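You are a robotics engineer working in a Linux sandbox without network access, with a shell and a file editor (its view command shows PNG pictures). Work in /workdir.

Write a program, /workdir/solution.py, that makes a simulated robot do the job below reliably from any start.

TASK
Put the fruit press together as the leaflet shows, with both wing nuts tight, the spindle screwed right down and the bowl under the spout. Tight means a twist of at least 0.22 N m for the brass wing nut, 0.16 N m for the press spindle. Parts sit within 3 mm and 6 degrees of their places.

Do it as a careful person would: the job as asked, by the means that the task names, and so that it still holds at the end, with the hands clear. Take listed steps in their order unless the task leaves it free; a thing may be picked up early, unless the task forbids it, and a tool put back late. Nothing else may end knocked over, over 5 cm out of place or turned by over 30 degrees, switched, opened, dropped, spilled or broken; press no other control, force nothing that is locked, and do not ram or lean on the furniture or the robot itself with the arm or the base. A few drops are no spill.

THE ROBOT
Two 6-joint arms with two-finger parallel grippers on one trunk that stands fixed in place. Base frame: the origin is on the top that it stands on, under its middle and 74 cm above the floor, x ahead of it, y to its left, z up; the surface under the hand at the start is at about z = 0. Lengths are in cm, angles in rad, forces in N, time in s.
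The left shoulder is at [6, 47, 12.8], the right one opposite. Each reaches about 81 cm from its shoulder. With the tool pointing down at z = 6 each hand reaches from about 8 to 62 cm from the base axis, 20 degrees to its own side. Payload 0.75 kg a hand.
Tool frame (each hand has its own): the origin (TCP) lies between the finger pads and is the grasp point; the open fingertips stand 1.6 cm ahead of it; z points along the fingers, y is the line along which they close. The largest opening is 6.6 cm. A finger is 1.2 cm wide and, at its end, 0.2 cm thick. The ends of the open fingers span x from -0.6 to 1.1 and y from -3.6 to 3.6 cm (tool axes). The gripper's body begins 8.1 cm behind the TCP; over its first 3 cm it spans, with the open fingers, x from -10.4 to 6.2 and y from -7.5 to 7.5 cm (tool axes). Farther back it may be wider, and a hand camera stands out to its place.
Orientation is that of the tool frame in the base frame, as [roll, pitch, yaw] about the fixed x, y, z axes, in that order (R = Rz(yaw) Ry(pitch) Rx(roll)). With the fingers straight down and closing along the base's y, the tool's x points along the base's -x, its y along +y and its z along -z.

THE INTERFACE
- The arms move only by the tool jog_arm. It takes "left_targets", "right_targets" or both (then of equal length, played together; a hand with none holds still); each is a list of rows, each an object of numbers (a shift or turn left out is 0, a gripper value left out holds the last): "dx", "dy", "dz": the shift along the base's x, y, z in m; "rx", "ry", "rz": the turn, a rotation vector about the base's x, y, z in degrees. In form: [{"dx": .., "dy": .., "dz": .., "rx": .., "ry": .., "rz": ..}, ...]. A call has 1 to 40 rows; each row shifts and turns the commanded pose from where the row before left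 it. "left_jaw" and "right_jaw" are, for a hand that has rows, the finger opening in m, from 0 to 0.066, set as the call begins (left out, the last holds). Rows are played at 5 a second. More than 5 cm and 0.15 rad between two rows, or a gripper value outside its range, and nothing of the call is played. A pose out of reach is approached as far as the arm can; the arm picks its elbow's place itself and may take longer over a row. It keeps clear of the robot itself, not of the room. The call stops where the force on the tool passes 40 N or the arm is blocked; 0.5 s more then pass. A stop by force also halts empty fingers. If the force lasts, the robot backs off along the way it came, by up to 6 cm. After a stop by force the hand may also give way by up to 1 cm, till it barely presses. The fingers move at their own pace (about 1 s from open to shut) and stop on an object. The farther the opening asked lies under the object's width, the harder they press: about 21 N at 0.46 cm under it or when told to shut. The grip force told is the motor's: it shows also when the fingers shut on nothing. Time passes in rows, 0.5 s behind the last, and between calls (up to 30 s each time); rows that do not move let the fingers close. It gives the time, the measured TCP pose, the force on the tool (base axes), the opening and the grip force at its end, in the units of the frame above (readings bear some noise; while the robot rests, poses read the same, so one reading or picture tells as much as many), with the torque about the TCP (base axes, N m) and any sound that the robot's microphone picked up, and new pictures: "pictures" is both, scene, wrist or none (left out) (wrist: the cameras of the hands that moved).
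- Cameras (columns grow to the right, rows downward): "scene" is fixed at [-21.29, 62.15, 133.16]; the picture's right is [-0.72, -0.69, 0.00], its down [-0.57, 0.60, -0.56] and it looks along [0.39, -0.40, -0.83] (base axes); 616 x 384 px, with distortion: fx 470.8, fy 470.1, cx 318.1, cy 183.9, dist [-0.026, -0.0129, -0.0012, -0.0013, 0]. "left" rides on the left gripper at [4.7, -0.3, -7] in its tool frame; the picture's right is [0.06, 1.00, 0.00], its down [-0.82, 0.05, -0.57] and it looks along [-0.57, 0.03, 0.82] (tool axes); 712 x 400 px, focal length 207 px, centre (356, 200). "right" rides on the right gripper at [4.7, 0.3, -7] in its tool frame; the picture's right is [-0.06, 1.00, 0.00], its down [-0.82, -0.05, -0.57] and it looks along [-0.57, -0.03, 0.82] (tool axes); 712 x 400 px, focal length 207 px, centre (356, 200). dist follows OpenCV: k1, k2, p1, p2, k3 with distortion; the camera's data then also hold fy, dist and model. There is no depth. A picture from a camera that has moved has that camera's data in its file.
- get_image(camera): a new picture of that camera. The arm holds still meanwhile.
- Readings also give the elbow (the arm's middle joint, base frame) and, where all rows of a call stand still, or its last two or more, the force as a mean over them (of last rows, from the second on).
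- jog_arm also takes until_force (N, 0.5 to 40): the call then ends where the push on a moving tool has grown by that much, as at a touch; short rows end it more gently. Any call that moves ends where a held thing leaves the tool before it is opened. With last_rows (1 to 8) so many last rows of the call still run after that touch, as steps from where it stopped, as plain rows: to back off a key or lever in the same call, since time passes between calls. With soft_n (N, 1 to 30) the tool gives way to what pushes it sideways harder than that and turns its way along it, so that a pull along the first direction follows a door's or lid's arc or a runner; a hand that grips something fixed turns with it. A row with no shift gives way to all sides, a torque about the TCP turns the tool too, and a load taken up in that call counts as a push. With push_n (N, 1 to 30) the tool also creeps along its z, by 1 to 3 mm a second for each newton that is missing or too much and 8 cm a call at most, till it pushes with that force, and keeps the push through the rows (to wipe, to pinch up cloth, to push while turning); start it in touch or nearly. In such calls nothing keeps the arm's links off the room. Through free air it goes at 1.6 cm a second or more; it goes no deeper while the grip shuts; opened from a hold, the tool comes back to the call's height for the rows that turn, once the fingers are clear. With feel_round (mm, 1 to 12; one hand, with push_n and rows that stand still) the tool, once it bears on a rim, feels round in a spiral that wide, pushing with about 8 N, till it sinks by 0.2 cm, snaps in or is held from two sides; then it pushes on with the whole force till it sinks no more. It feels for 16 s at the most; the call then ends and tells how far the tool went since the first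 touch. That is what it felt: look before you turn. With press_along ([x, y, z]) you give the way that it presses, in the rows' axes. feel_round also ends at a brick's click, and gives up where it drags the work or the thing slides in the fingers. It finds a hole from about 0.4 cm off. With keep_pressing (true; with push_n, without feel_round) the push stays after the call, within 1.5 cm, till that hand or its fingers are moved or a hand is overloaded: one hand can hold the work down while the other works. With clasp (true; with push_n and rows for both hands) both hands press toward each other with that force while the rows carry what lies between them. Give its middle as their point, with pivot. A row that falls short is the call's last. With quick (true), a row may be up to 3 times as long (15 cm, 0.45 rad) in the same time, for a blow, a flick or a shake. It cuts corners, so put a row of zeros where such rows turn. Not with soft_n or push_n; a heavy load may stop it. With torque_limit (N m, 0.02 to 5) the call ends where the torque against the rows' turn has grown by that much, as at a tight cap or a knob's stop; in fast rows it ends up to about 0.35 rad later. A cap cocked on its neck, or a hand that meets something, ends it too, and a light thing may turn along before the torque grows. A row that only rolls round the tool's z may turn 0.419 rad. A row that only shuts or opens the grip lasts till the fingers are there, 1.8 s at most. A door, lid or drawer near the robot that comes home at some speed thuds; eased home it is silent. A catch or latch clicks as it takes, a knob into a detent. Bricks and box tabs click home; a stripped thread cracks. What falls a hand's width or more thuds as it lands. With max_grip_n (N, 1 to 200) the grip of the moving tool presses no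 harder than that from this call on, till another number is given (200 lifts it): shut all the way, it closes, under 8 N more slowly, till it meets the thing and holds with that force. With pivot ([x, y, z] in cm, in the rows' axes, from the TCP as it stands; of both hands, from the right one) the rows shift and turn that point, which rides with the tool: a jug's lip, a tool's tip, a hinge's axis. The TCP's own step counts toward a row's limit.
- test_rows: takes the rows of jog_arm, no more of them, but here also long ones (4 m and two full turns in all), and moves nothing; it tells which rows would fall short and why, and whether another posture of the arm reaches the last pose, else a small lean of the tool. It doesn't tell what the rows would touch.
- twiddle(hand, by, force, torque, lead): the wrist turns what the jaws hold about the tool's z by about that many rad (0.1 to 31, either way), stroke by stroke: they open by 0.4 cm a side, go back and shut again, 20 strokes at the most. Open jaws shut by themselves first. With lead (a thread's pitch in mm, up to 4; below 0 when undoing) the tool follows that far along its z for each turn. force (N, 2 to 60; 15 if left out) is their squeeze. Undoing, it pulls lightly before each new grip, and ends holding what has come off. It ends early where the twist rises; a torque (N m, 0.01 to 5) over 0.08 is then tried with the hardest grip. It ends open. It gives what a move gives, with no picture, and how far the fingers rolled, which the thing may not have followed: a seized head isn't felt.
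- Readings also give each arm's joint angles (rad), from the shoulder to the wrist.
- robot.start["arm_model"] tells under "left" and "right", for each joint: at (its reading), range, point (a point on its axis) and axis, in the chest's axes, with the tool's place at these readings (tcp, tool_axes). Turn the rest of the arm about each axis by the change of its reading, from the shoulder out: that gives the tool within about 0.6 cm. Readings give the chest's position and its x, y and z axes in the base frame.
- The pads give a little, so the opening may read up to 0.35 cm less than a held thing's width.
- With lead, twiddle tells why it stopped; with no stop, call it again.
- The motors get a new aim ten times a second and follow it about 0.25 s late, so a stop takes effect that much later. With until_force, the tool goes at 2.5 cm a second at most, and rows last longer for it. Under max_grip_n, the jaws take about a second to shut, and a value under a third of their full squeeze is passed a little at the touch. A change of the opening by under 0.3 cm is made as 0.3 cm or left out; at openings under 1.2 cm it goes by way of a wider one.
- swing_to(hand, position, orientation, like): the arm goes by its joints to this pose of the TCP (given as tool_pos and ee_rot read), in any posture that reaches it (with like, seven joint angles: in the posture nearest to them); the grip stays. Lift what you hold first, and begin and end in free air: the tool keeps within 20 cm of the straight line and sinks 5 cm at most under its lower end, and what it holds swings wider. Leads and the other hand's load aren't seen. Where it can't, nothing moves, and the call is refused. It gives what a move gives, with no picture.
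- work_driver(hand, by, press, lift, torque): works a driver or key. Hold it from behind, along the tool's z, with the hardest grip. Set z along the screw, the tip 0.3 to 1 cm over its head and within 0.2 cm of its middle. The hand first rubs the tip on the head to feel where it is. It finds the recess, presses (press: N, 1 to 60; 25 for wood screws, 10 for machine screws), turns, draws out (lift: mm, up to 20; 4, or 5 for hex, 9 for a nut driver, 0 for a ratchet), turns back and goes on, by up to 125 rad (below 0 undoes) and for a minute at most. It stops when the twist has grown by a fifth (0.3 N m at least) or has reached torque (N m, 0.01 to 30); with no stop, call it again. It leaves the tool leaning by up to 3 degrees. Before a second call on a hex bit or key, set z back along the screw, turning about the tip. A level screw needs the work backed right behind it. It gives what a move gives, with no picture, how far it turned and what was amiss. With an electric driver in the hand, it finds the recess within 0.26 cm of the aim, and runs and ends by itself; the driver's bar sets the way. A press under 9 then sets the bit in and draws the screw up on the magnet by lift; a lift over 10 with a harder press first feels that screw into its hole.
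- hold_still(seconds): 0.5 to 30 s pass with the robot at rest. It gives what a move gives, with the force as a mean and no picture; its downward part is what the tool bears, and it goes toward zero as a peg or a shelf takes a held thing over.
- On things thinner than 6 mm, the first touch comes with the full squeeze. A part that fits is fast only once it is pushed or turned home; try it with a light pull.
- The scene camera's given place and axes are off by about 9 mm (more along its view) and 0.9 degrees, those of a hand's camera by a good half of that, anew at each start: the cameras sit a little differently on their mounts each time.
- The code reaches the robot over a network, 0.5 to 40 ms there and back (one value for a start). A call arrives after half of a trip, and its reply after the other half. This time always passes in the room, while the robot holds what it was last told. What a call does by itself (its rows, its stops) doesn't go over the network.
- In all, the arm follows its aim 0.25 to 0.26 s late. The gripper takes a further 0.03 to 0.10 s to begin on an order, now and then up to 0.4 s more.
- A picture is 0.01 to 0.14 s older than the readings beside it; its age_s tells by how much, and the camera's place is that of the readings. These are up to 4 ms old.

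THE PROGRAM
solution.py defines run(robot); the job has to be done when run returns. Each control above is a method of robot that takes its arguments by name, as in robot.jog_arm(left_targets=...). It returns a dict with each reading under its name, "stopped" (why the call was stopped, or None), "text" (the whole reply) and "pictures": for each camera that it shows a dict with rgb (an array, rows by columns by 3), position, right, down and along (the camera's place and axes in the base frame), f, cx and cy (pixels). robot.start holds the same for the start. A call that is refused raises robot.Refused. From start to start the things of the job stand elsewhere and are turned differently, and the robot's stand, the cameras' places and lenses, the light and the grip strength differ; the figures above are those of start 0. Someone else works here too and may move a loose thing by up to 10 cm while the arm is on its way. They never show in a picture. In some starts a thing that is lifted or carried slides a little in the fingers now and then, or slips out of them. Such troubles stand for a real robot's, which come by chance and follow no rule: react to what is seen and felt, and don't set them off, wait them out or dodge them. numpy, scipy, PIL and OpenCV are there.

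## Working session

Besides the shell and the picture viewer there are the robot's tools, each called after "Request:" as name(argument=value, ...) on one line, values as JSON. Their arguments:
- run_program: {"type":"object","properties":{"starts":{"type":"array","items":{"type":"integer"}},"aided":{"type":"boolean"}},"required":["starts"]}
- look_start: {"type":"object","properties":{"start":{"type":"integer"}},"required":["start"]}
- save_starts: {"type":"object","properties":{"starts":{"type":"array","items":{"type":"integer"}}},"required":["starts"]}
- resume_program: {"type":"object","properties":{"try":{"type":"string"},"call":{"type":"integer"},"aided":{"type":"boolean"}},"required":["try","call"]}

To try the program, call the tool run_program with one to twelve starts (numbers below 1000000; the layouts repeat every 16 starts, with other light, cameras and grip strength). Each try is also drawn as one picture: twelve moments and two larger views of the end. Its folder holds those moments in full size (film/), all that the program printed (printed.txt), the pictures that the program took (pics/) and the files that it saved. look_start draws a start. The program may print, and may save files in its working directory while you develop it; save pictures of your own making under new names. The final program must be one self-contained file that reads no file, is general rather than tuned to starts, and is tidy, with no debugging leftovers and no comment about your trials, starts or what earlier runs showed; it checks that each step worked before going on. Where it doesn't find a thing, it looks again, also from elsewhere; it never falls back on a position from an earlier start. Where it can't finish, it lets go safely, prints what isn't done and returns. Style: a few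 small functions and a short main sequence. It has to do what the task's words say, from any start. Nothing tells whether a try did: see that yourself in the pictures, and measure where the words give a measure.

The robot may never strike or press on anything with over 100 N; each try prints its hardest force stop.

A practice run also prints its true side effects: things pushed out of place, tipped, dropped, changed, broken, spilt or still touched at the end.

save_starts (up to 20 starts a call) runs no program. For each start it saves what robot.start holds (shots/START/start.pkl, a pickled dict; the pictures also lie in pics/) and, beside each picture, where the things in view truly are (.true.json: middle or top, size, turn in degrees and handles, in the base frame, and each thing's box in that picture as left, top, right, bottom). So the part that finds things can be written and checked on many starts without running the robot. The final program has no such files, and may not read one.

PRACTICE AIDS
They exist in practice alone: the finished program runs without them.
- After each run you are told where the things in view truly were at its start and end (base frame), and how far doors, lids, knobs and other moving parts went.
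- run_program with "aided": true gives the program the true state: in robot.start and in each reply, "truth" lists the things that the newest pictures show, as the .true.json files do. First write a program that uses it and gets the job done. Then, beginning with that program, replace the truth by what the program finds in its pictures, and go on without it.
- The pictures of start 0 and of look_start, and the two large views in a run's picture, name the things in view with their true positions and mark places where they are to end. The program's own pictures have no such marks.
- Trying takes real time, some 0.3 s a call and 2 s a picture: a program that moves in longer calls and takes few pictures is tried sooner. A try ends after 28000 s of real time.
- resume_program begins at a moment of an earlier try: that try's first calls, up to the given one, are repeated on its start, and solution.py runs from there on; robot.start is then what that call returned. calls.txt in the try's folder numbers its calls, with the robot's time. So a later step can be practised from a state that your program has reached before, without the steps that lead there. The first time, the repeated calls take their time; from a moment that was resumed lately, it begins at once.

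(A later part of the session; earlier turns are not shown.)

Request:
run_program(starts=[16,17,18,19,21,25,26,27,28,29,30,31], aided=true)

```text
start 16: the program ran to its end; ended at 746 s after 305 calls; force stops 0; side effects: none; picture: runs/039_start16/film.png
truly, at the start (base frame, cm): press stave middle [31.3, 21.2, 4.6], turned -63.0 degrees; press stave middle [33.2, 17.6, 4.6], turned -63.0 degrees; press stave middle [35.0, 14.1, 4.6], turned -63.0 degrees; press stave middle [36.9, 10.5, 4.6], turned -63.0 degrees; press stave middle [37.2, 24.2, 4.6], turned -63.0 degrees; press stave middle [39.0, 20.7, 4.6], turned -63.0 degrees; press stave middle [40.9, 17.1, 4.6], turned -63.0 degrees; press stave middle [42.7, 13.6, 4.6], turned -63.0 degrees; press hoop middle [64.4, 37.8, 0.9], turned 166.0 degrees; drain grid middle [21.8, 38.9, 0.8], turned -126.0 degrees; pressing plate middle [40.3, -36.2, 1.9], turned -7.0 degrees; packing block middle [29.8, -67.9, 1.2], turned -42.0 degrees; cross beam middle [51.3, -39.0, 1.1], turned -88.0 degrees; cider bowl middle [24.7, -40.1, 1.7], turned -91.0 degrees; brass wing nut middle [24.0, -54.7, 1.1], turned -91.0 degrees; brass wing nut middle [32.0, -55.8, 1.1], turned 142.0 degrees
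truly, at the end (base frame, cm): press stave middle [30.9, 21.4, 4.6], turned -63.0 degrees; press stave middle [32.7, 17.9, 4.6], turned -63.0 degrees; press stave middle [34.5, 14.3, 4.6], turned -63.0 degrees; press stave middle [36.4, 10.7, 4.6], turned -63.0 degrees; press stave middle [36.7, 24.4, 4.6], turned -63.0 degrees; press stave middle [38.6, 20.9, 4.6], turned -63.0 degrees; press stave middle [40.4, 17.3, 4.6], turned -63.0 degrees; press stave middle [43.5, -3.7, 10.4], turned -113.0 degrees; press hoop middle [64.4, 37.8, 0.9], turned 166.0 degrees; drain grid middle [41.1, -10.0, 7.2], turned -90.0 degrees; pressing plate middle [41.0, -10.1, 9.9], turned -9.0 degrees; packing block middle [41.0, -10.0, 13.0], turned 0.0 degrees; cross beam middle [51.3, -39.0, 1.1], turned -88.0 degrees; cider bowl middle [24.7, -40.1, 1.7], turned -91.0 degrees; brass wing nut middle [24.0, -54.7, 1.1], turned -91.0 degrees; brass wing nut middle [32.0, -55.8, 1.1], turned 142.0 degrees
FAIL 306 stave Mishap('the stave could not be put in its place')

start 17: the program ran to its end; ended at 495 s after 227 calls; force stops 0; side effects: none; picture: runs/039_start17/film.png
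truly, at the start (base frame, cm): press stave middle [42.4, 32.4, 4.6], turned -105.0 degrees; press stave middle [41.3, 28.5, 4.6], turned -105.0 degrees; press stave middle [40.3, 24.7, 4.6], turned -105.0 degrees; press stave middle [39.3, 20.8, 4.6], turned -105.0 degrees; press stave middle [48.7, 30.7, 4.6], turned -105.0 degrees; press stave middle [47.7, 26.9, 4.6], turned -105.0 degrees; press stave middle [46.7, 23.0, 4.6], turned -105.0 degrees; press stave middle [45.7, 19.1, 4.6], turned -105.0 degrees; press hoop middle [47.1, 50.9, 0.9], turned -51.0 degrees; drain grid middle [18.1, 26.7, 0.8], turned -98.0 degrees; pressing plate middle [32.1, -23.4, 1.9], turned -95.0 degrees; packing block middle [18.3, -36.0, 1.2], turned 93.0 degrees; cross beam middle [46.8, -31.1, 1.1], turned -88.0 degrees; cider bowl middle [12.2, -13.3, 1.7], turned 104.0 degrees; brass wing nut middle [24.4, -41.3, 1.1], turned 131.0 degrees; brass wing nut middle [30.7, -56.7, 1.1], turned 124.0 degrees
truly, at the end (base frame, cm): press stave middle [42.9, 34.6, 4.6], turned -104.0 degrees; press stave middle [41.9, 30.8, 4.6], turned -106.0 degrees; press stave middle [40.9, 26.8, 4.6], turned -104.0 degrees; press stave middle [49.3, 33.0, 4.6], turned -104.0 degrees; press stave middle [48.3, 29.1, 4.6], turned -104.0 degrees; press stave middle [47.3, 25.2, 4.6], turned -104.0 degrees; press stave middle [42.3, -2.6, 10.4], turned -22.0 degrees; press hoop middle [47.1, 50.9, 0.9], turned -51.0 degrees; drain grid middle [36.1, 0.1, 7.2], turned -90.0 degrees; pressing plate middle [36.0, 0.0, 9.9], turned -63.0 degrees; packing block middle [36.0, 0.0, 13.0], turned -90.0 degrees; cross beam middle [46.8, -31.1, 1.1], turned -88.0 degrees; cider bowl middle [12.2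, -13.3, 1.7], turned 104.0 degrees; brass wing nut middle [24.4, -41.3, 1.1], turned 131.0 degrees; brass wing nut middle [30.7, -56.7, 1.1], turned 124.0 degrees; press spindle middle [42.5, -57.1, 1.1], turned 147.0 degrees
FAIL 228 stave Mishap('the stave could not be put in its place')

start 18: the program ran to its end; ended at 2661 s after 1315 calls; force stops 0; side effects: none; picture: runs/039_start18/film.png
truly, at the start (base frame, cm): press stave middle [36.8, 38.8, 4.6], turned -110.0 degrees; press stave middle [35.4, 35.1, 4.6], turned -110.0 degrees; press stave middle [34.1, 31.3, 4.6], turned -110.0 degrees; press stave middle [32.7, 27.5, 4.6], turned -110.0 degrees; press stave middle [43.0, 36.6, 4.6], turned -110.0 degrees; press stave middle [41.7, 32.8, 4.6], turned -110.0 degrees; press stave middle [40.3, 29.1, 4.6], turned -110.0 degrees; press stave middle [38.9, 25.3, 4.6], turned -110.0 degrees; press hoop middle [51.0, 56.9, 0.9], turned 123.0 degrees; drain grid middle [19.1, 28.5, 0.8], turned 27.0 degrees; pressing plate middle [58.0, 6.1, 1.9], turned -151.0 degrees; packing block middle [9.5, -30.6, 1.2], turned 104.0 degrees; cross beam middle [46.8, -29.1, 1.1], turned -94.0 degrees; cider bowl middle [28.6, -22.6, 1.7], turned 17.0 degrees; brass wing nut middle [16.7, -34.9, 1.1], turned -137.0 degrees; brass wing nut middle [30.5, -49.2, 1.1], turned -40.0 degrees
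truly, at the end (base frame, cm): press stave middle [42.3, 7.6, 10.4], turned -158.0 degrees; press stave middle [33.4, 11.2, 10.4], turned -68.0 degrees; press stave middle [29.7, 7.6, 10.4], turned 157.0 degrees; press stave middle [33.4, -1.3, 10.4], turned -112.0 degrees; press stave middle [42.3, 2.3, 10.4], turned 157.0 degrees; press stave middle [38.5, -1.3, 10.4], turned 112.0 degrees; press stave middle [38.6, 11.2, 10.4], turned -113.0 degrees; press stave middle [29.8, 2.4, 10.4], turned -157.0 degrees; press hoop middle [35.9, 4.9, 13.9], turned 112.0 degrees; drain grid middle [36.0, 5.0, 7.2], turned -90.0 degrees; pressing plate middle [36.0, 5.0, 9.9], turned -153.0 degrees; packing block middle [36.0, 4.8, 13.0], turned -91.0 degrees; cross beam middle [36.0, 5.0, 17.6], turned -90.0 degrees; cider bowl middle [23.4, 5.0, 3.1], turned 15.0 degrees; brass wing nut middle [36.0, 16.8, 18.9], turned 155.0 degrees; brass wing nut middle [36.0, -6.8, 19.0], turned -4.0 degrees
done

start 19: the program ran to its end; ended at 118 s after 38 calls; force stops 0; side effects: none; picture: runs/039_start19/film.png
truly, at the start (base frame, cm): press stave middle [42.9, 42.6, 4.6], turned -99.0 degrees; press stave middle [42.3, 38.6, 4.6], turned -99.0 degrees; press stave middle [41.7, 34.7, 4.6], turned -99.0 degrees; press stave middle [41.0, 30.7, 4.6], turned -99.0 degrees; press stave middle [49.5, 41.5, 4.6], turned -99.0 degrees; press stave middle [48.8, 37.5, 4.6], turned -99.0 degrees; press stave middle [48.2, 33.6, 4.6], turned -99.0 degrees; press stave middle [47.5, 29.7, 4.6], turned -99.0 degrees; press hoop middle [58.6, 59.9, 0.9], turned 134.0 degrees; drain grid middle [22.7, 41.4, 0.8], turned 126.0 degrees; pressing plate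 middle [39.8, -13.4, 1.9], turned 19.0 degrees; packing block middle [21.5, -20.4, 1.2], turned 4.0 degrees; cross beam middle [51.7, -25.7, 1.1], turned -90.0 degrees; cider bowl middle [23.4, -11.4, 1.7], turned -138.0 degrees; brass wing nut middle [31.6, -32.4, 1.1], turned -25.0 degrees; brass wing nut middle [18.7, -34.2, 1.1], turned 20.0 degrees
truly, at the end (base frame, cm): press stave middle [42.9, 42.6, 4.6], turned -99.0 degrees; press stave middle [42.3, 38.6, 4.6], turned -99.0 degrees; press stave middle [41.7, 34.7, 4.6], turned -99.0 degrees; press stave middle [41.0, 30.7, 4.6], turned -99.0 degrees; press stave middle [49.5, 41.5, 4.6], turned -99.0 degrees; press stave middle [48.8, 37.5, 4.6], turned -99.0 degrees; press stave middle [48.2, 33.6, 4.6], turned -99.0 degrees; press stave middle [47.5, 29.7, 4.6], turned -99.0 degrees; press hoop middle [58.6, 59.9, 0.9], turned 134.0 degrees; drain grid middle [22.7, 41.4, 0.8], turned 126.0 degrees; pressing plate middle [39.8, -13.4, 1.9], turned 19.0 degrees; packing block middle [21.5, -20.4, 1.2], turned 4.0 degrees; cross beam middle [51.7, -25.7, 1.1], turned -90.0 degrees; cider bowl middle [23.4, -11.4, 1.7], turned -138.0 degrees; brass wing nut middle [31.6, -32.4, 1.1], turned -25.0 degrees; brass wing nut middle [18.7, -34.2, 1.1], turned 20.0 degrees
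FAIL 39 survey Mishap('not found: nut')

start 21: the program ran to its end; ended at 2278 s after 1139 calls; force stops 0; side effects: none; picture: runs/039_start21/film.png
truly, at the start (base frame, cm): press stave middle [36.1, 33.6, 4.6], turned -74.0 degrees; press stave middle [37.3, 29.7, 4.6], turned -74.0 degrees; press stave middle [38.4, 25.9, 4.6], turned -74.0 degrees; press stave middle [39.5, 22.0, 4.6], turned -74.0 degrees; press stave middle [42.5, 35.4, 4.6], turned -74.0 degrees; press stave middle [43.6, 31.6, 4.6], turned -74.0 degrees; press stave middle [44.7, 27.7, 4.6], turned -74.0 degrees; press stave middle [45.8, 23.9, 4.6], turned -74.0 degrees; press hoop middle [63.0, 48.1, 0.9], turned 108.0 degrees; drain grid middle [37.9, 51.2, 0.8], turned 55.0 degrees; pressing plate middle [36.0, -28.5, 1.9], turned -137.0 degrees; packing block middle [16.4, -17.6, 1.2], turned -66.0 degrees; cross beam middle [49.6, -36.7, 1.1], turned 81.0 degrees; cider bowl middle [7.6, -21.3, 1.7], turned 150.0 degrees; brass wing nut middle [20.8, -32.1, 1.1], turned -69.0 degrees; brass wing nut middle [24.2, -54.0, 1.1], turned 11.0 degrees
truly, at the end (base frame, cm): press stave middle [38.4, -6.3, 10.4], turned -113.0 degrees; press stave middle [38.4, 6.2, 10.4], turned -68.0 degrees; press stave middle [34.8, 2.6, 10.4], turned 158.0 degrees; press stave middle [47.2, 2.6, 10.4], turned -158.0 degrees; press stave middle [43.6, -6.3, 10.4], turned -67.0 degrees; press stave middle [34.7, -2.7, 10.4], turned -158.0 degrees; press stave middle [47.3, -2.6, 10.4], turned 157.0 degrees; press stave middle [43.6, 6.2, 10.4], turned -113.0 degrees; press hoop middle [41.0, 0.1, 13.9], turned 67.0 degrees; drain grid middle [41.1, 0.2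, 7.2], turned -90.0 degrees; pressing plate middle [41.1, 0.0, 9.9], turned -139.0 degrees; packing block middle [40.9, 0.0, 13.0], turned -90.0 degrees; cross beam middle [40.9, 0.1, 17.6], turned 90.0 degrees; cider bowl middle [28.3, -0.1, 3.1], turned 150.0 degrees; brass wing nut middle [41.0, -11.8, 19.0], turned 9.0 degrees; brass wing nut middle [41.0, 11.8, 18.9], turned -99.0 degrees
done

start 25: the program ran to its end; ended at 2386 s after 1147 calls; force stops 0; side effects: none; picture: runs/039_start25/film.png
truly, at the start (base frame, cm): press stave middle [37.8, 31.2, 4.6], turned -88.0 degrees; press stave middle [37.9, 27.2, 4.6], turned -88.0 degrees; press stave middle [38.0, 23.2, 4.6], turned -88.0 degrees; press stave middle [38.1, 19.2, 4.6], turned -88.0 degrees; press stave middle [44.4, 31.4, 4.6], turned -88.0 degrees; press stave middle [44.5, 27.4, 4.6], turned -88.0 degrees; press stave middle [44.6, 23.4, 4.6], turned -88.0 degrees; press stave middle [44.7, 19.4, 4.6], turned -88.0 degrees; press hoop middle [56.1, 48.7, 0.9], turned 38.0 degrees; drain grid middle [18.7, 35.1, 0.8], turned -127.0 degrees; pressing plate middle [39.5, -24.7, 1.9], turned -68.0 degrees; packing block middle [19.6, -33.2, 1.2], turned -90.0 degrees; cross beam middle [51.7, -31.7, 1.1], turned -94.0 degrees; cider bowl middle [22.2, -19.9, 1.7], turned -90.0 degrees; brass wing nut middle [35.3, -56.0, 1.1], turned -49.0 degrees; press spindle middle [49.9, -50.1, 1.1], turned -116.0 degrees
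truly, at the end (base frame, cm): press stave middle [38.5, -6.2, 10.4], turned -113.0 degrees; press stave middle [38.4, 6.3, 10.4], turned -68.0 degrees; press stave middle [34.7, 2.5, 10.4], turned 157.0 degrees; press stave middle [47.3, 2.6, 10.4], turned -158.0 degrees; press stave middle [43.6, -6.2, 10.4], turned -68.0 degrees; press stave middle [43.5, 6.3, 10.4], turned -113.0 degrees; press stave middle [34.7, -2.6, 10.4], turned -158.0 degrees; press stave middle [47.3, -2.6, 10.4], turned -23.0 degrees; press hoop middle [40.9, 0.3, 13.9], turned 22.0 degrees; drain grid middle [41.0, 0.0, 7.2], turned 90.0 degrees; pressing plate middle [40.9, 0.1, 9.9], turned -65.0 degrees; packing block middle [41.0, 0.0, 13.0], turned -180.0 degrees; cross beam middle [41.0, 0.0, 17.6], turned -90.0 degrees; cider bowl middle [28.3, 0.0, 3.1], turned -92.0 degrees; brass wing nut middle [41.0, -11.8, 19.0], turned -165.0 degrees; brass wing nut middle [41.0, 11.8, 18.9], turned 56.0 degrees
done

start 26: the program ran to its end; ended at 2217 s after 1100 calls; force stops 0; side effects: none; picture: runs/039_start26/film.png
truly, at the start (base frame, cm): press stave middle [33.7, 25.9, 4.6], turned -57.0 degrees; press stave middle [35.8, 22.6, 4.6], turned -57.0 degrees; press stave middle [38.0, 19.2, 4.6], turned -57.0 degrees; press stave middle [40.1, 15.8, 4.6], turned -57.0 degrees; press stave middle [39.2, 29.5, 4.6], turned -57.0 degrees; press stave middle [41.4, 26.1, 4.6], turned -57.0 degrees; press stave middle [43.5, 22.8, 4.6], turned -57.0 degrees; press stave middle [45.7, 19.4, 4.6], turned -57.0 degrees; press hoop middle [7.5, 20.1, 0.9], turned -9.0 degrees; drain grid middle [31.6, 50.0, 0.8], turned 37.0 degrees; pressing plate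 middle [29.1, -29.5, 1.9], turned -107.0 degrees; packing block middle [28.2, -62.2, 1.2], turned -178.0 degrees; cross beam middle [46.8, -35.7, 1.1], turned -92.0 degrees; cider bowl middle [8.0, -29.0, 1.7], turned 0.0 degrees; brass wing nut middle [19.4, -33.7, 1.1], turned 90.0 degrees; press spindle middle [29.9, -52.4, 3.6], turned -55.0 degrees
truly, at the end (base frame, cm): press stave middle [38.6, -11.3, 10.4], turned -67.0 degrees; press stave middle [33.3, 1.3, 10.4], turned -68.0 degrees; press stave middle [42.2, -7.6, 10.4], turned -22.0 degrees; press stave middle [33.4, -11.3, 10.4], turned 68.0 degrees; press stave middle [29.7, -2.4, 10.4], turned 158.0 degrees; press stave middle [29.7, -7.6, 10.4], turned -157.0 degrees; press stave middle [42.2, -2.4, 10.4], turned -158.0 degrees; press stave middle [38.7, 1.3, 10.4], turned -112.0 degrees; press hoop middle [36.0, -4.9, 13.9], turned -22.0 degrees; drain grid middle [36.1, -5.0, 7.2], turned -90.0 degrees; pressing plate middle [36.0, -5.0, 9.9], turned -105.0 degrees; packing block middle [36.1, -4.9, 13.0], turned -180.0 degrees; cross beam middle [36.1, -4.9, 17.6], turned -90.0 degrees; cider bowl middle [23.2, -5.0, 3.1], turned 152.0 degrees; brass wing nut middle [36.0, -16.8, 19.0], turned 121.0 degrees; brass wing nut middle [36.0, 6.8, 18.9], turned -130.0 degrees
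done

start 27: the program ran to its end; ended at 2088 s after 1056 calls; force stops 0; side effects: none; picture: runs/039_start27/film.png
truly, at the start (base frame, cm): press stave middle [33.3, 35.3, 4.6], turned -87.0 degrees; press stave middle [33.5, 31.3, 4.6], turned -87.0 degrees; press stave middle [33.7, 27.3, 4.6], turned -87.0 degrees; press stave middle [33.9, 23.3, 4.6], turned -87.0 degrees; press stave middle [39.8, 35.6, 4.6], turned -87.0 degrees; press stave middle [40.0, 31.6, 4.6], turned -87.0 degrees; press stave middle [40.2, 27.6, 4.6], turned -87.0 degrees; press stave middle [40.4, 23.6, 4.6], turned -87.0 degrees; press hoop middle [42.8, 53.8, 0.9], turned -172.0 degrees; drain grid middle [8.7, 21.8, 0.8], turned -171.0 degrees; pressing plate middle [33.0, -16.1, 1.9], turned -144.0 degrees; packing block middle [39.7, -32.3, 1.2], turned -95.0 degrees; cross beam middle [46.0, -25.8, 1.1], turned -89.0 degrees; cider bowl middle [13.9, -20.7, 1.7], turned -84.0 degrees; brass wing nut middle [21.6, -28.1, 1.1], turned -15.0 degrees; brass wing nut middle [17.5, -37.5, 1.1], turned -131.0 degrees
truly, at the end (base frame, cm): press stave middle [29.7, 7.6, 10.4], turned 158.0 degrees; press stave middle [33.4, 11.3, 10.4], turned -67.0 degrees; press stave middle [42.3, 2.4, 10.4], turned 157.0 degrees; press stave middle [38.5, -1.3, 10.4], turned -67.0 degrees; press stave middle [33.3, -1.3, 10.4], turned -112.0 degrees; press stave middle [29.7, 2.4, 10.4], turned 23.0 degrees; press hoop middle [35.9, 4.9, 13.9], turned -158.0 degrees; pressing plate middle [35.9, 5.0, 9.9], turned -96.0 degrees; packing block middle [36.0, 4.9, 13.0], turned 0.0 degrees; cross beam middle [36.0, 4.9, 17.6], turned -90.0 degrees;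 cider bowl middle [13.9, -20.7, 1.7], turned -84.0 degrees; brass wing nut middle [36.0, -6.8, 19.0], turned 14.0 degrees; press spindle middle [45.8, 3.3, 2.2], turned 101.0 degrees; screw holder middle [36.5, -41.5, 1.5], turned -90.0 degrees; stave holder middle [36.8, 29.6, 1.1], turned -87.0 degrees
FAIL 1057 spindle Mishap('the spindle is lost')

start 28: the program ran to its end; ended at 2364 s after 1215 calls; force stops 0; side effects: none; picture: runs/039_start28/film.png
truly, at the start (base frame, cm): press stave middle [33.1, 32.4, 4.6], turned -86.0 degrees; press stave middle [33.4, 28.4, 4.6], turned -86.0 degrees; press stave middle [33.7, 24.4, 4.6], turned -86.0 degrees; press stave middle [33.9, 20.4, 4.6], turned -86.0 degrees; press stave middle [39.7, 32.8, 4.6], turned -86.0 degrees; press stave middle [40.0, 28.8, 4.6], turned -86.0 degrees; press stave middle [40.2, 24.8, 4.6], turned -86.0 degrees; press stave middle [40.5, 20.9, 4.6], turned -86.0 degrees; press hoop middle [57.3, 35.6, 0.9], turned -93.0 degrees; drain grid middle [34.0, 44.1, 0.8], turned 103.0 degrees; pressing plate middle [39.4, -27.9, 1.9], turned -86.0 degrees; packing block middle [21.3, -22.8, 1.2], turned -167.0 degrees; cross beam middle [50.4, -32.1, 1.1], turned -87.0 degrees; cider bowl middle [13.5, -27.4, 1.7], turned 105.0 degrees; brass wing nut middle [25.0, -34.3, 1.1], turned 95.0 degrees; brass wing nut middle [22.3, -44.8, 1.1], turned 25.0 degrees
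truly, at the end (base frame, cm): press stave middle [38.5, -6.3, 10.4], turned 68.0 degrees; press stave middle [34.7, -2.6, 10.4], turned -158.0 degrees; press stave middle [47.3, 2.6, 10.4], turned -158.0 degrees; press stave middle [38.3, 6.3, 10.4], turned -67.0 degrees; press stave middle [34.8, 2.6, 10.4], turned 157.0 degrees; press stave middle [43.6, 6.3, 10.4], turned -112.0 degrees; press stave middle [43.6, -6.2, 10.4], turned -68.0 degrees; press hoop middle [41.0, 0.1, 13.9], turned 157.0 degrees; drain grid middle [41.0, -0.1, 7.2], turned 91.0 degrees; pressing plate middle [40.9, 0.0, 9.9], turned -74.0 degrees; packing block middle [41.0, 0.1, 13.0], turned 180.0 degrees; cross beam middle [41.1, 0.1, 17.6], turned 90.0 degrees; cider bowl middle [28.2, 0.1, 3.1], turned 145.0 degrees; brass wing nut middle [41.0, -11.8, 18.9], turned 93.0 degrees; brass wing nut middle [41.0, 11.8, 18.9], turned 74.0 degrees; press spindle middle [41.1, 0.1, 17.9], turned 86.0 degrees
done

start 29: the program ran to its end; ended at 2047 s after 967 calls; force stops 0; side effects: none; picture: runs/039_start29/film.png
truly, at the start (base frame, cm): press stave middle [42.1, 40.6, 4.6], turned -119.0 degrees; press stave middle [40.1, 37.1, 4.6], turned -119.0 degrees; press stave middle [38.1, 33.6, 4.6], turned -119.0 degrees; press stave middle [36.2, 30.1, 4.6], turned -119.0 degrees; press stave middle [47.8, 37.4, 4.6], turned -119.0 degrees; press stave middle [45.9, 33.9, 4.6], turned -119.0 degrees; press stave middle [43.9, 30.4, 4.6], turned -119.0 degrees; press stave middle [41.9, 26.9, 4.6], turned -119.0 degrees; press hoop middle [47.6, 56.7, 0.9], turned 171.0 degrees; drain grid middle [25.0, 58.7, 0.8], turned 137.0 degrees; pressing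 plate middle [54.5, 10.4, 1.9], turned 13.0 degrees; packing block middle [10.8, -23.3, 1.2], turned 42.0 degrees; cross beam middle [39.7, -24.5, 1.1], turned -87.0 degrees; cider bowl middle [7.6, -8.6, 1.7], turned -169.0 degrees; brass wing nut middle [17.8, -27.7, 1.1], turned -72.0 degrees; brass wing nut middle [21.0, -51.7, 1.1], turned -162.0 degrees
truly, at the end (base frame, cm): press stave middle [28.4, -1.3, 10.4], turned -112.0 degrees; press stave middle [33.6, -1.3, 10.4], turned 112.0 degrees; press stave middle [37.3, 2.4, 10.4], turned 158.0 degrees; press stave middle [33.6, 11.3, 10.4], turned -112.0 degrees; press stave middle [24.8, 2.4, 10.4], turned -157.0 degrees; press stave middle [24.7, 7.7, 10.4], turned 158.0 degrees; press stave middle [28.4, 11.3, 10.4], turned -68.0 degrees; press hoop middle [31.0, 5.0, 13.9], turned 157.0 degrees; drain grid middle [31.0, 5.1, 7.2], turned 90.0 degrees; pressing plate middle [31.1, 5.0, 9.9], turned 14.0 degrees; packing block middle [31.0, 5.1, 13.0], turned 0.0 degrees; cross beam middle [31.1, 5.1, 17.6], turned 90.0 degrees; cider bowl middle [18.4, 4.9, 3.1], turned -35.0 degrees; brass wing nut middle [31.0, 16.8, 18.9], turned -157.0 degrees; press spindle middle [31.1, 5.1, 17.9], turned 121.0 degrees; screw holder middle [31.5, -41.5, 1.5], turned -90.0 degrees
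done

start 30: the program ran to its end; ended at 2223 s after 1103 calls; force stops 0; side effects: none; picture: runs/039_start30/film.png
truly, at the start (base frame, cm): press stave middle [52.3, 44.5, 4.6], turned -115.0 degrees; press stave middle [50.6, 40.9, 4.6], turned -115.0 degrees; press stave middle [48.9, 37.3, 4.6], turned -115.0 degrees; press stave middle [47.2, 33.6, 4.6], turned -115.0 degrees; press stave middle [58.3, 41.8, 4.6], turned -115.0 degrees; press stave middle [56.6, 38.1, 4.6], turned -115.0 degrees; press stave middle [54.9, 34.5, 4.6], turned -115.0 degrees; press stave middle [53.2, 30.9, 4.6], turned -115.0 degrees; press hoop middle [52.7, 61.3, 0.9], turned 63.0 degrees; drain grid middle [16.3, 28.8, 0.8], turned 175.0 degrees; pressing plate middle [61.1, 15.0, 1.9], turned -32.0 degrees; packing block middle [14.5, -33.5, 1.2], turned 30.0 degrees; cross beam middle [48.4, -26.4, 1.1], turned -93.0 degrees; cider bowl middle [14.9, -12.4, 1.7], turned -90.0 degrees; brass wing nut middle [25.6, -19.4, 1.1], turned -1.0 degrees; brass wing nut middle [39.2, -52.2, 1.1], turned -155.0 degrees
truly, at the end (base frame, cm): press stave middle [34.7, 7.5, 10.4], turned -158.0 degrees; press stave middle [47.3, 12.6, 10.4], turned -157.0 degrees; press stave middle [38.4, 3.7, 10.4], turned -113.0 degrees; press stave middle [47.3, 7.3, 10.4], turned 158.0 degrees; press stave middle [43.6, 16.3, 10.4], turned -113.0 degrees; press stave middle [38.4, 16.3, 10.4], turned -67.0 degrees; press stave middle [34.7, 12.6, 10.4], turned 157.0 degrees; press stave middle [43.5, 3.7, 10.4], turned 112.0 degrees; press hoop middle [41.1, 10.0, 13.9], turned 68.0 degrees; drain grid middle [41.0, 10.0, 7.2], turned -90.0 degrees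; pressing plate middle [41.0, 10.0, 9.9], turned -15.0 degrees; packing block middle [41.1, 10.1, 13.0], turned 0.0 degrees; cross beam middle [41.0, 10.1, 17.6], turned -90.0 degrees; cider bowl middle [28.3, 10.0, 3.1], turned 7.0 degrees; brass wing nut middle [41.0, -1.8, 19.0], turned 34.0 degrees; brass wing nut middle [41.0, 21.8, 18.9], turned -160.0 degrees
done

start 31: the program ran to its end; ended at 2317 s after 1165 calls; force stops 0; side effects: none; picture: runs/039_start31/film.png
truly, at the start (base frame, cm): press stave middle [53.7, 35.1, 4.6], turned -129.0 degrees; press stave middle [51.2, 31.9, 4.6], turned -129.0 degrees; press stave middle [48.7, 28.8, 4.6], turned -129.0 degrees; press stave middle [46.2, 25.7, 4.6], turned -129.0 degrees; press stave middle [58.9, 30.9, 4.6], turned -129.0 degrees; press stave middle [56.4, 27.8, 4.6], turned -129.0 degrees; press stave middle [53.9, 24.7, 4.6], turned -129.0 degrees; press stave middle [51.4, 21.6, 4.6], turned -129.0 degrees; press hoop middle [50.6, 51.8, 0.9], turned 139.0 degrees; drain grid middle [24.0, 38.5, 0.8], turned 90.0 degrees; pressing plate middle [39.2, -20.5, 1.9], turned -96.0 degrees; packing block middle [28.1, -51.6, 1.2], turned 47.0 degrees; cross beam middle [45.0, -44.8, 1.1], turned -98.0 degrees; cider bowl middle [25.5, -16.1, 1.7], turned -129.0 degrees; brass wing nut middle [3.3, -25.0, 1.1], turned 4.0 degrees; brass wing nut middle [19.8, -38.2, 1.1], turned 122.0 degrees
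truly, at the end (base frame, cm): press stave middle [38.6, -1.3, 10.4], turned 113.0 degrees; press stave middle [33.4, -1.2, 10.4], turned -112.0 degrees; press stave middle [29.7, 2.4, 10.4], turned -158.0 degrees; press stave middle [33.4, 11.2, 10.4], turned -67.0 degrees; press stave middle [42.3, 2.3, 10.4], turned 157.0 degrees; press stave middle [29.7, 7.6, 10.4], turned 157.0 degrees; press stave middle [42.3, 7.6, 10.4], turned -157.0 degrees; press stave middle [38.6, 11.3, 10.4], turned -113.0 degrees; press hoop middle [36.1, 5.2, 13.9], turned 158.0 degrees; drain grid middle [36.0, 4.9, 7.2], turned -90.0 degrees; pressing plate middle [35.9, 5.1, 9.9], turned -97.0 degrees; packing block middle [35.9, 5.0, 13.0], turned -90.0 degrees; cross beam middle [36.1, 5.0, 17.6], turned -90.0 degrees; cider bowl middle [23.3, 5.1, 3.1], turned -135.0 degrees; brass wing nut middle [36.0, -6.8, 19.0], turned -170.0 degrees; brass wing nut middle [36.0, 16.8, 18.9], turned 8.0 degrees
done
```

```bash
cd /workdir/dev; N=14 python rep.py 039
```

```text
039_start16 grl16 R8 plR8(2) blR8 stl8 R16w l4w l1w l5w l4w l4w l5w l8w l7w l7w l5w l12w l26
   165 stave MISHAP not in place
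   175 stave RELOCATE stave [41.23 13.8 1.77] t90 T [40.9 17.1 4.6] y-63 t0 f0.6
   175 stave MISHAP the stave is out of reach T [40.9 17.1 4.6] y-63 t0 f0.6
   185 stave RELOCATE stave [27.45 2.25 0.72] t89 T [36.9 10.5 4.6] y-63 t0 f0.6
   185 stave MISHAP the stave is out of reach T [36.9 10.5 4.6] y-63 t0 f0.6
   195 stave RELOCATE stave [40.48 15.98 3.01] t85 T [40.9 17.1 4.6] y-63 t0 f0.6
   195 stave SHOVE left [45.57 14.23 4.35] [41.71 15.26 4.35]
   211 stave RELOCATE stave [30.31 18.63 1.96] t92 T [32.7 17.9 4.6] y-63 t0 f0.6
   211 stave MISHAP the stave is out of reach T [32.7 17.9 4.6] y-63 t0 f0.6
   219 stave RELOCATE stave [34.26 24.85 2.52] t91 T [36.7 24.4 4.6] y-63 t0 f0.6
   219 stave MISHAP the stave is out of reach T [36.7 24.4 4.6] y-63 t0 f0.6
   224 stave RELOCATE stave [32.56 23.97 1.42] t85 T [30.9 21.4 4.6] y-63 t0 f0.6
   224 stave MISHAP the stave is out of reach T [30.9 21.4 4.6] y-63 t0 f0.6
   228 stave RELOCATE stave [32.08 23.92 3.05] t83 T [30.9 21.4 4.6] y-63 t0 f0.6
039_start17 grL8 plR8 blR24 stL32w(2) l15w l0w l14 l8w l0w l23w l0w l42 l24w l24w l15 l0w l22w
   134 stave MISHAP not in place
   143 stave RELOCATE stave [44.75 19.11 2.56] t97 T [46.6 23. 4.6] y-105 t0 f0.6
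   155 stave MISHAP the fingers missed the stave T [47.3 25.3 4.6] y-104 t0 f0.6
   160 stave RELOCATE stave [42.07 30.71 2.8 ] t90 T [41.8 30.8 4.6] y-104 t0 f0.6
   160 stave MISHAP the stave is out of reach T [41.8 30.8 4.6] y-104 t0 f0.6
   164 stave RELOCATE stave [38.92 31.59 2.99] t87 T [41.8 30.8 4.6] y-104 t0 f0.6
   164 stave MISHAP the stave is out of reach T [41.8 30.8 4.6] y-104 t0 f0.6
   168 stave RELOCATE stave [39.52 27.32 1.5 ] t91 T [40.9 26.9 4.6] y-104 t0 f0.6
   168 stave MISHAP the stave is out of reach T [40.9 26.9 4.6] y-104 t0 f0.6
   172 stave RELOCATE stave [43.63 35.38 0.6 ] t89 T [42.8 34.7 4.6] y-104 t0 f0.6
   172 stave MISHAP the stave is out of reach T [42.8 34.7 4.6] y-104 t0 f0.6
   176 stave RELOCATE stave [43.21 35.88 1.99] t95 T [42.8 34.7 4.6] y-104 t0 f0.6
   176 stave MISHAP the stave is out of reach T [42.8 34.7 4.6] y-104 t0 f0.6
   180 stave RELOCATE stave [40.27 31.07 2.8 ] t89 T [41.8 30.8 4.6] y-104 t0 f0.6
039_start18 grL8(2) plL24 L24 blR48(3) stL16w l0 l24w l6w L16w l24 l42 L16w L24 L16 L0 L8 L8(3) L8 L0 hoL8(2) ber8 L24 nuR8 s13 r8 L8(2) s14 spR1 R5 s11 boR24(2)
   75 plate MISHAP the plate is not where it was T [60.2 14. 1.9] y-151 t0 f0.0
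   79 plate RELOCATE plate [59.56 14.14 1.9 ] t0 T [60.2 14. 1.9] y-151 t0 f0.0
   157 stave MISHAP stopped in row 8 (left hand): the held thing left the tool T [41.6 32.9 4.6] y-111 t0 f0.6
   163 stave RELOCATE stave [29.9 30. 4.4] t90 T [32.7 27.5 4.6] y-110 t0 f0.6
   163 stave SHOVE left [30.45 34.85 4.3 ] [28.38 27.12 4.3 ]
   175 stave RELOCATE stave [34.39 37.98 2.76] t88 T [36.8 38.8 4.6] y-110 t0 f0.6
   189 stave MISHAP the fingers missed the stave T [36. 39. 4.6] y-107 t0 f0.6
   193 stave RELOCATE stave [31.35 31.02 2.95] t93 T [33.7 31.3 4.6] y-107 t0 f0.6
   193 stave MISHAP the stave is out of reach T [33.7 31.3 4.6] y-107 t0 f0.6
   197 stave RELOCATE stave [29.02 26.34 6.2 ] t0 T [32.7 27.5 4.6] y-107 t0 f0.6
   199 stave MISHAP the stave is not where it was T [32.7 27.5 4.6] y-107 t0 f0.6
   203 stave RELOCATE stave [39.99 33.54 4.4 ] t90 T [41.2 33.3 4.6] y-108 t0 f0.6
   215 stave SLID [0.34 0.34 0.25 0.36] [ 7. -0.1 -5. 0.5 -2.5 -0.4] hang -2.4 t1
   224 stave MISHAP the stave is not where it was T [12.4 25.3 2.2] y79 t90 f0.0
039_start19 
   35  !! '' stopped in row 5 (right hand): the arm was blocked []
039_start21 grL16(2) plR16 blR24 stL32w(2) L16(3) L24 l8 R24 L16 L8(2) L8 L32 hoL8 L8 beR32 nuR8 s13 R48 L8(2) s13 spR5 s14 boR16(2)
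   401 hoop MISHAP the fingers missed the hoop T [65.9 53.7 0.9] y107 t0 f0.0
   405 hoop RELOCATE hoop [65.92 53.71 0.85] t0 T [65.9 53.7 0.9] y107 t0 f0.0
   697 nut MISHAP the nut is not in the fingers as it should be T [41. 11.8 19.7] y-100 t0 f18.6
   700 nut SLID [0.27 0.28 0.18 0.33] [ -6.5 1.7 1.7 9.3 -11.6 -3.6] hang -1.4 t8
039_start25 grL16 L16(2) plR16(3) blR16(2) stL32w L16 L24 l16 R24(2) L16 L8 L8 L32 hoL8 beR16(3) nuR8 s13 R48(2) s16 spR28 s17 boR24
   21 grid MISHAP the arm fell short T [18.7 35.1 0.8] y-127 t0 f0.0
   25 grid RELOCATE grid [17.82 35.39 0.78] t0 T [18.7 35.1 0.8] y-127 t0 f0.0
   692 nut MISHAP not in place
   702 nut REFIT nut 0.61 [-3.2 0.6 -0.3 1.9 -6.3 22.4] T [41. 11.8 19.7] y73 t0 f18.6
   702 nut RELOCATE nut [40.14 12.17 19.66] t0 T [41. 11.8 19.7] y73 t0 f18.6
   1045 spindle MISHAP fork stuck [ -5.5 4.4 20.2 28.2 -35.6 -132. ] [ 4.8 -6.2 1.8]
039_start26 grL16(2) plR8(3) blR8(2) stL16(2) L24 L8(3) L40w(3) L24(2) L16 l8 R8 l24 R8 hoL16 beR8(2) nuR16(2) s13 R40 r0 L16 s13 spR15 s12 boR24(4)
   691 nut !! '' stopped in row 40 (right hand): the arm was blocked (arm near the robot's body) []
   691 nut MISHAP stopped in row 40 (right hand): the arm was blocked (arm near the robot's body) T [ 15.7 -61.1 1.1] y-124 t0 f0.0
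   695 nut RELOCATE nut [ 15.3 -61.71 1.04] t0 T [ 15.7 -61.1 1.1] y-124 t0 f0.0
039_start27 grL8 plR16 blR24(2) stL16w L24 L16(3) L0 L8(5) L8(4) L8 L24 hoL8 ber0 L16 R32(7) nuR8(2) s15 r8 L8(6) s13 spR13
   214 stave SLID [0.43 0.43 0.38 0.43] [-4.7 -0.1 11.7 0.4 -0.7 0.4] hang -3.7 t0
   217 stave SLID [0.42 0.65 0.42 0.4 ] [-1. 0. -8.1 -0.5 3.9 -0.4] hang -4.6 t5
   454 beam MISHAP the fingers missed the beam T [ 17.1 -11.7 1.1] y-60 t0 f0.0
   461 beam RELOCATE beam [ 16.61 -12.03 1.11] t0 T [ 17.1 -11.7 1.1] y-60 t0 f0.0
   1005 spindle MISHAP stopped in row 2 (right hand): the held thing left the tool 
   1017 spindle REFIT spindle 0.12 [ 4.5 -0.3 0.4 1.4 -5.9 -3.4] 
   1056 spindle RELOCATE spindle LOST T [45.8 3.3 2.2] y101 t111 f-0.8
039_start28 grL16(2) plR16(3) blR16(2) stL24(3) L16(3) L32w(2) l8 R24(2) L8 L8 L16 L32 L32(2) hoL8 beR24(5) nuR8(2) s14 r8 L8(2) s15 spR21 s13 boR16(4)
   258 stave MISHAP not in place
   267 stave REFIT stave 0.66 [ 2. -1.6 -0.7 -0.9 -1.5 4.9] T [43.6 -6.3 10.4] y-67 t0 f6.4
   267 stave RELOCATE stave [43.71 -6.81 10.46] t0 T [43.6 -6.3 10.4] y-67 t0 f6.4
   422 stave MISHAP no free way T [32.8 32.3 7.7] y-86 t1 f3.7
039_start29 grL8 plL16(4) blR16(2) stL16w L16 L0 L8 L8 L8(3) L0 L8 L24(3) hoL8 beR24 nuR0 s13 r32 L32 s13 spR30 s12 boL24
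   340 stave MISHAP stopped in row 27 (left hand): the held thing left the tool T [33.6 11.3 10.4] y-112 t0 f6.4
   349 stave RELOCATE stave [21.03 8.89 5.32] t0 T [20.6 8.7 5.4] y-162 t0 f1.4
039_start30 grL8 plL24 blr32 L0 stL16w L24 L0 L8 L8 L8 L8 L8(2) hoL8 ber8 L8 nuR24(3) s16 r24 L0(4) s13 spR4(4) s11 boL24
   529 nut MISHAP fork stuck [ -6.5 -7. 21.3 -25.3 -30.7 147.6] [-1. -0.5 -1.8]
   558 nut MISHAP fork stuck [ 1.8 -4.9 18. -23.5 -32. 146.1] [5.3 7.2 3.2]
   621 nut MISHAP fork stuck [ -5.2 -7.5 20.7 -24.9 -31.4 149.9] [1.3 1.9 0.1]
039_start31 grL8(2) plR24(3) blR24(2) stL24w(2) L32(2) L16(3) L8(3) L0 L8 L8 L8 hoL8 beR32(5) nuR8 s14 R56 L8 l12 r24 r16 L8 s13 spR6 s11 boR24(2)
   171 stave MISHAP not in place
   180 stave REFIT stave 0.68 [ 2.3 -5.4 0.5 -6.3 -2.7 -0.3] T [38.6 -1.3 10.4] y112 t0 f6.4
   180 stave RELOCATE stave [39.39 -1.62 10.42] t0 T [38.6 -1.3 10.4] y112 t0 f6.4
   342 stave SLID [0.38 0.36 0.61 0.5 ] [ 0.5 0.1 12.8 -0.2 1.3 -0. ] hang -5.2 t0
   714 nut SLID [0.43 0.5 0.24 0.52] [-0.3 1.1 0.7 0.1 -0.5 -7.4] hang -0.9 t1
   717 nut MISHAP the nut is not in the fingers as it should be T [36. -6.8 19. ] y-170 t0 f17.9
   731 nut RELOCATE nut [56.69 27.66 3.24] t0 T [36. -6.8 19. ] y-170 t0 f17.9
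   734 nut MISHAP the nut is not where it was T [36. -6.8 19. ] y-170 t0 f17.9
   738 nut RELOCATE nut [56.95 27.27 3.02] t125 T [36. -6.8 19. ] y-170 t0 f17.9
   742 nut MISHAP the nut is not where it was T [36. -6.8 19. ] y-170 t0 f17.9
   765 nut RELOCATE nut [ 19.66 -16.86 0.92] t89 T [ 19. -16.7 0.9] y44 t90 f-0.6
   776 nut MISHAP the fingers missed the nut T [ 17.9 -15.7 1.1] y-9 t0 f0.0
   784 nut RELOCATE nut [ 18.59 -15.95 1.04] t0 T [ 17.9 -15.7 1.1] y-9 t0 f0.0
```

```bash
cd /workdir/runs; for x in 16:165 17:134 28:258 31:171 25:692; do s=${x%:*}; c=${x#*:}; echo "== $s"; grep -B7 "^\[$c\] MISHAP not in" 039_start$s/notes.txt | grep -vE "travel" | cut -c1-170; done; grep -h "measure stave" 039_*/notes.txt | awk '{print $4}' | sort -n | awk '{a[NR]=$1} END{print a[1],a[5],a[int(NR/4)],a[int(NR/2)],a[NR]}'
```

```text
== 16
[155] held [0.65 0.62 0.37 0.54] [ 0.   0.  -0.   0.1  0.  -0. ] hang -4.0 t0
[155] press 0.64 [-0.6 -0.4  1.3  0.2 -0.1 -0.1]
[160] hover [ 0.1  0.9  2.3  0.6 -0.1  0.1] T [ 2.6  6.3 12.5] y-112 t1 f8.4
[161] lower 0.8 [-0.9 -0.1  7.8  0.2  0.1 -0.1] [2.9 3.7 1.5] T [ 2.5  6.2 11.3] y-113 t1 f7.2
[162] lower -0.15 [-0.8 -0.2  0.2  0.1 -0.2 -0.2] [0.4 0.4 1.2] T [ 2.5  6.2 10.5] y-113 t1 f6.5
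[165] press 0.64 [-0.4 -0.5  1.   0.1 -0.1  0. ]
[165] measure stave 0.59 [2.33 5.73 6.23] 64.76 5.99 T [ 2.5  6.3 10.4] y-113 t0 f6.4
[165] MISHAP not in place
== 17
[122] lower 0.8 [ 1.  -1.1 12.9 -0.3 -0.6  0.4] [-0.6  1.6  6.3] T [ 6.2 -2.7 11.7] y-22 t2 f7.7
[124] held [0.52 0.52 0.5  0.47] [ 0.3 -0.   0.1 -0.   0.  -0. ] hang -4.2 t1
[129] hover [-0.4  1.5 -1.   0.2  0.5  0.1] T [ 6.2 -2.5 12.1] y-22 t0 f8.1
[130] lower 0.8 [ 0.3  0.3  6.   0.   0.  -0.1] [ 2.  -2.7  1.2] T [ 6.2 -2.6 11. ] y-23 t1 f7.0
[131] lower -0.15 [ 0.9  0.3  0.5  0.1 -0.3 -0.1] [ 0.1 -0.5  4.3] T [ 6.3 -2.6 10.4] y-23 t1 f6.4
[134] press 0.64 [-0.9  0.7  1.9  0.  -0.3  0.2]
[134] measure stave 0.62 [ 5.85 -2.5   6.45] 156.03 5.12 T [ 6.3 -2.6 10.4] y-22 t0 f6.4
[134] MISHAP not in place
== 28
[246] lower 0.8 [ 0.4  1.2 13.  -0.1 -0.4 -0. ] [ 4.5 -6.8  1.2] T [ 2.6 -6.2 11.7] y-67 t1 f7.6
[248] held [0.62 0.59 0.46 0.46] [-0.1  0.  -0.   0.1 -0.  -0. ] hang -4.5 t0
[253] hover [ 0.4 -1.  -1.5 -0.3  0.   0. ] T [ 2.7 -6.4 11.9] y-67 t0 f7.9
[254] lower 0.8 [-0.7  0.7  3.   0.2  0.4 -0. ] [ 4.5 -5.4  0.6] T [ 2.6 -6.3 10.6] y-67 t1 f6.6
[255] lower -0.15 [ 0.2  0.2  0.6  0.   0.1 -0. ] [ 3.9 -5.4  4.3] T [ 2.7 -6.4 10.4] y-67 t1 f6.4
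[258] press 0.66 [ 0.   0.4  1.9  0.  -0.1 -0. ]
[258] measure stave 0.56 [ 2.52 -6.11  6.53] 107.07 1.26 T [ 2.6 -6.3 10.4] y-67 t0 f6.4
[258] MISHAP not in place
== 31
[159] lower 0.8 [ 2.8 -0.3 13.8 -0.2 -1.  -0.3] [ 2.8 -2.5  5.9] T [ 2.8 -6.3 11.8] y112 t1 f7.7
[161] held [0.72 0.7  0.7  0.64] [ 0.3  0.1 -0.3 -0.1  0.3 -0. ] hang -4.4 t1
[166] hover [-0.1  1.9 -1.4  0.1  0.4  0.4] T [ 2.7 -6.1 12. ] y113 t1 f8.0
[167] lower 0.8 [-0.6 -0.   8.3 -0.1  0.2  0.4] [ 0.4 -0.9  1.3] T [ 2.6 -6.3 11.2] y113 t1 f7.2
[168] lower -0.15 [ 0.5 -2.1  0.5 -0.3 -0.3 -0.5] [ 1.6 -1.6  7.2] T [ 2.6 -6.4 10.4] y112 t2 f6.4
[171] press 0.64 [-0.8  0.5  2.2 -0.2 -0.2  0.1]
[171] measure stave 0.67 [ 2.34 -5.73  6.37] -67.14 6.45 T [ 2.6 -6.3 10.4] y112 t0 f6.4
[171] MISHAP not in place
== 25
[684] caught 0.02 [ 0.  -3.2 -4.3]
[685] caught 0.02 [-1.1 -3.8 -4.8]
[686] caught 0.06 [-3.7 -7.4 -6.3]
[687] caught 0.06 [-3.1 -7.7 -4.7]
[688] caught 0.08 [ -4.3 -10.3  -6.4]
[692] press 0.59 [ 1.3 -0.4  0.   0.1  0.2 -0.1]
[692] measure nut 0.38 [ 0.3  11.74 18.65] -130.59 7.53 T [ 0.  11.8 19.7] y73 t0 f18.6
[692] MISHAP not in place
0.56 0.58 0.63 0.66 0.73
```

```bash
cd /workdir/runs; for f in 039_start*/notes.txt; do echo "== $f"; awk '/cand/{ n=NF; for(i=1;i<=NF;i++) if($i ~ /\]$/ && i>2){k=i;break}; s=$(k+1); u=$(k+2); m=s*u*u; if(u>0.36&&m>bm){bm=m;b=s" "u} } /RELOCATE/{print b, "|", substr($0,1,100); bm=0;b="-"}' $f | head -12; done
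```

```text
== 039_start16/notes.txt
0.68 0.65 | [175] RELOCATE stave [41.23 13.8   1.77] t90 T [40.9 17.1  4.6] y-63 t0 f0.6
0.42 0.51 | [185] RELOCATE stave [27.45  2.25  0.72] t89 T [36.9 10.5  4.6] y-63 t0 f0.6
0.75 0.46 | [195] RELOCATE stave [40.48 15.98  3.01] t85 T [40.9 17.1  4.6] y-63 t0 f0.6
0.61 0.58 | [211] RELOCATE stave [30.31 18.63  1.96] t92 T [32.7 17.9  4.6] y-63 t0 f0.6
0.43 0.63 | [219] RELOCATE stave [34.26 24.85  2.52] t91 T [36.7 24.4  4.6] y-63 t0 f0.6
0.42 0.6 | [224] RELOCATE stave [32.56 23.97  1.42] t85 T [30.9 21.4  4.6] y-63 t0 f0.6
0.42 0.62 | [228] RELOCATE stave [32.08 23.92  3.05] t83 T [30.9 21.4  4.6] y-63 t0 f0.6
0.41 0.59 | [232] RELOCATE stave [32.03 23.83  3.03] t85 T [30.9 21.4  4.6] y-63 t0 f0.6
0.43 0.57 | [236] RELOCATE stave [31.94 23.8   3.14] t85 T [30.9 21.4  4.6] y-63 t0 f0.6
0.44 0.56 | [245] RELOCATE stave [31.39 23.45  2.73] t86 T [30.9 21.4  4.6] y-63 t0 f0.6
0.73 0.49 | [288] RELOCATE stave [40.71 15.68  2.05] t80 T [40.4 17.3  4.6] y-63 t0 f0.6
0.61 0.55 | [297] RELOCATE stave [32.68 11.81  1.09] t93 T [34.5 14.3  4.6] y-63 t0 f0.6
== 039_start17/notes.txt
0.65 0.41 | [143] RELOCATE stave [44.75 19.11  2.56] t97 T [46.6 23.   4.6] y-105 t0 f0.6
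0.55 0.54 | [160] RELOCATE stave [42.07 30.71  2.8 ] t90 T [41.8 30.8  4.6] y-104 t0 f0.6
0.69 0.55 | [164] RELOCATE stave [38.92 31.59  2.99] t87 T [41.8 30.8  4.6] y-104 t0 f0.6
0.5 0.62 | [168] RELOCATE stave [39.52 27.32  1.5 ] t91 T [40.9 26.9  4.6] y-104 t0 f0.6
0.26 0.64 | [172] RELOCATE stave [43.63 35.38  0.6 ] t89 T [42.8 34.7  4.6] y-104 t0 f0.6
0.64 0.56 | [176] RELOCATE stave [43.21 35.88  1.99] t95 T [42.8 34.7  4.6] y-104 t0 f0.6
0.54 0.57 | [180] RELOCATE stave [40.27 31.07  2.8 ] t89 T [41.8 30.8  4.6] y-104 t0 f0.6
0.81 0.43 | [192] RELOCATE stave [39.49 35.08  4.4 ] t90 T [42.9 34.6  4.6] y-104 t0 f0.6
0.64 0.59 | [200] RELOCATE stave [43.24 35.81  1.72] t100 T [42.9 34.6  4.6] y-104 t0 f0.6
0.63 0.62 | [204] RELOCATE stave [43.33 35.85  2.13] t99 T [42.9 34.6  4.6] y-104 t0 f0.6
0.71 0.56 | [208] RELOCATE stave [37.83 27.85  4.42] t93 T [40.9 26.8  4.6] y-104 t0 f0.6
0.27 0.64 | [219] RELOCATE stave [43.62 35.39  0.6 ] t90 T [42.9 34.6  4.6] y-104 t0 f0.6
== 039_start18/notes.txt
0.73 0.62 | [79] RELOCATE plate [59.56 14.14  1.9 ] t0 T [60.2 14.   1.9] y-151 t0 f0.0
0.53 0.49 | [163] RELOCATE stave [29.9 30.   4.4] t90 T [32.7 27.5  4.6] y-110 t0 f0.6
0.5 0.55 | [175] RELOCATE stave [34.39 37.98  2.76] t88 T [36.8 38.8  4.6] y-110 t0 f0.6
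0.55 0.52 | [193] RELOCATE stave [31.35 31.02  2.95] t93 T [33.7 31.3  4.6] y-107 t0 f0.6
0.76 0.4 | [197] RELOCATE stave [29.02 26.34  6.2 ] t0 T [32.7 27.5  4.6] y-107 t0 f0.6
0.7 0.56 | [203] RELOCATE stave [39.99 33.54  4.4 ] t90 T [41.2 33.3  4.6] y-108 t0 f0.6
0.72 0.68 | [229] RELOCATE stave [11.76 25.38  2.2 ] t89 T [12.4 25.3  2.2] y79 t90 f0.0
== 039_start19/notes.txt
== 039_start21/notes.txt
0.77 0.58 | [405] RELOCATE hoop [65.92 53.71  0.85] t0 T [65.9 53.7  0.9] y107 t0 f0.0
== 039_start25/notes.txt
0.84 0.66 | [25] RELOCATE grid [17.82 35.39  0.78] t0 T [18.7 35.1  0.8] y-127 t0 f0.0
0.36 0.38 | [702] RELOCATE nut [40.14 12.17 19.66] t0 T [41.  11.8 19.7] y73 t0 f18.6
== 039_start26/notes.txt
0.71 0.61 | [695] RELOCATE nut [ 15.3  -61.71   1.04] t0 T [ 15.7 -61.1   1.1] y-124 t0 f0.0
== 039_start27/notes.txt
0.63 0.61 | [461] RELOCATE beam [ 16.61 -12.03   1.11] t0 T [ 17.1 -11.7   1.1] y-60 t0 f0.0
0.34 0.39 | [1056] RELOCATE spindle LOST T [45.8  3.3  2.2] y101 t111 f-0.8
== 039_start28/notes.txt
 | [267] RELOCATE stave [43.71 -6.81 10.46] t0 T [43.6 -6.3 10.4] y-67 t0 f6.4
== 039_start29/notes.txt
0.8 0.63 | [349] RELOCATE stave [21.03  8.89  5.32] t0 T [20.6  8.7  5.4] y-162 t0 f1.4
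== 039_start30/notes.txt
== 039_start31/notes.txt
 | [180] RELOCATE stave [39.39 -1.62 10.42] t0 T [38.6 -1.3 10.4] y112 t0 f6.4
0.49 0.48 | [731] RELOCATE nut [56.69 27.66  3.24] t0 T [36.  -6.8 19. ] y-170 t0 f17.9
0.49 0.5 | [738] RELOCATE nut [56.95 27.27  3.02] t125 T [36.  -6.8 19. ] y-170 t0 f17.9
0.71 0.59 | [765] RELOCATE nut [ 19.66 -16.86   0.92] t89 T [ 19.  -16.7   0.9] y44 t90 f-0.6
0.5 0.54 | [784] RELOCATE nut [ 18.59 -15.95   1.04] t0 T [ 17.9 -15.7   1.1] y-9 t0 f0.0
```

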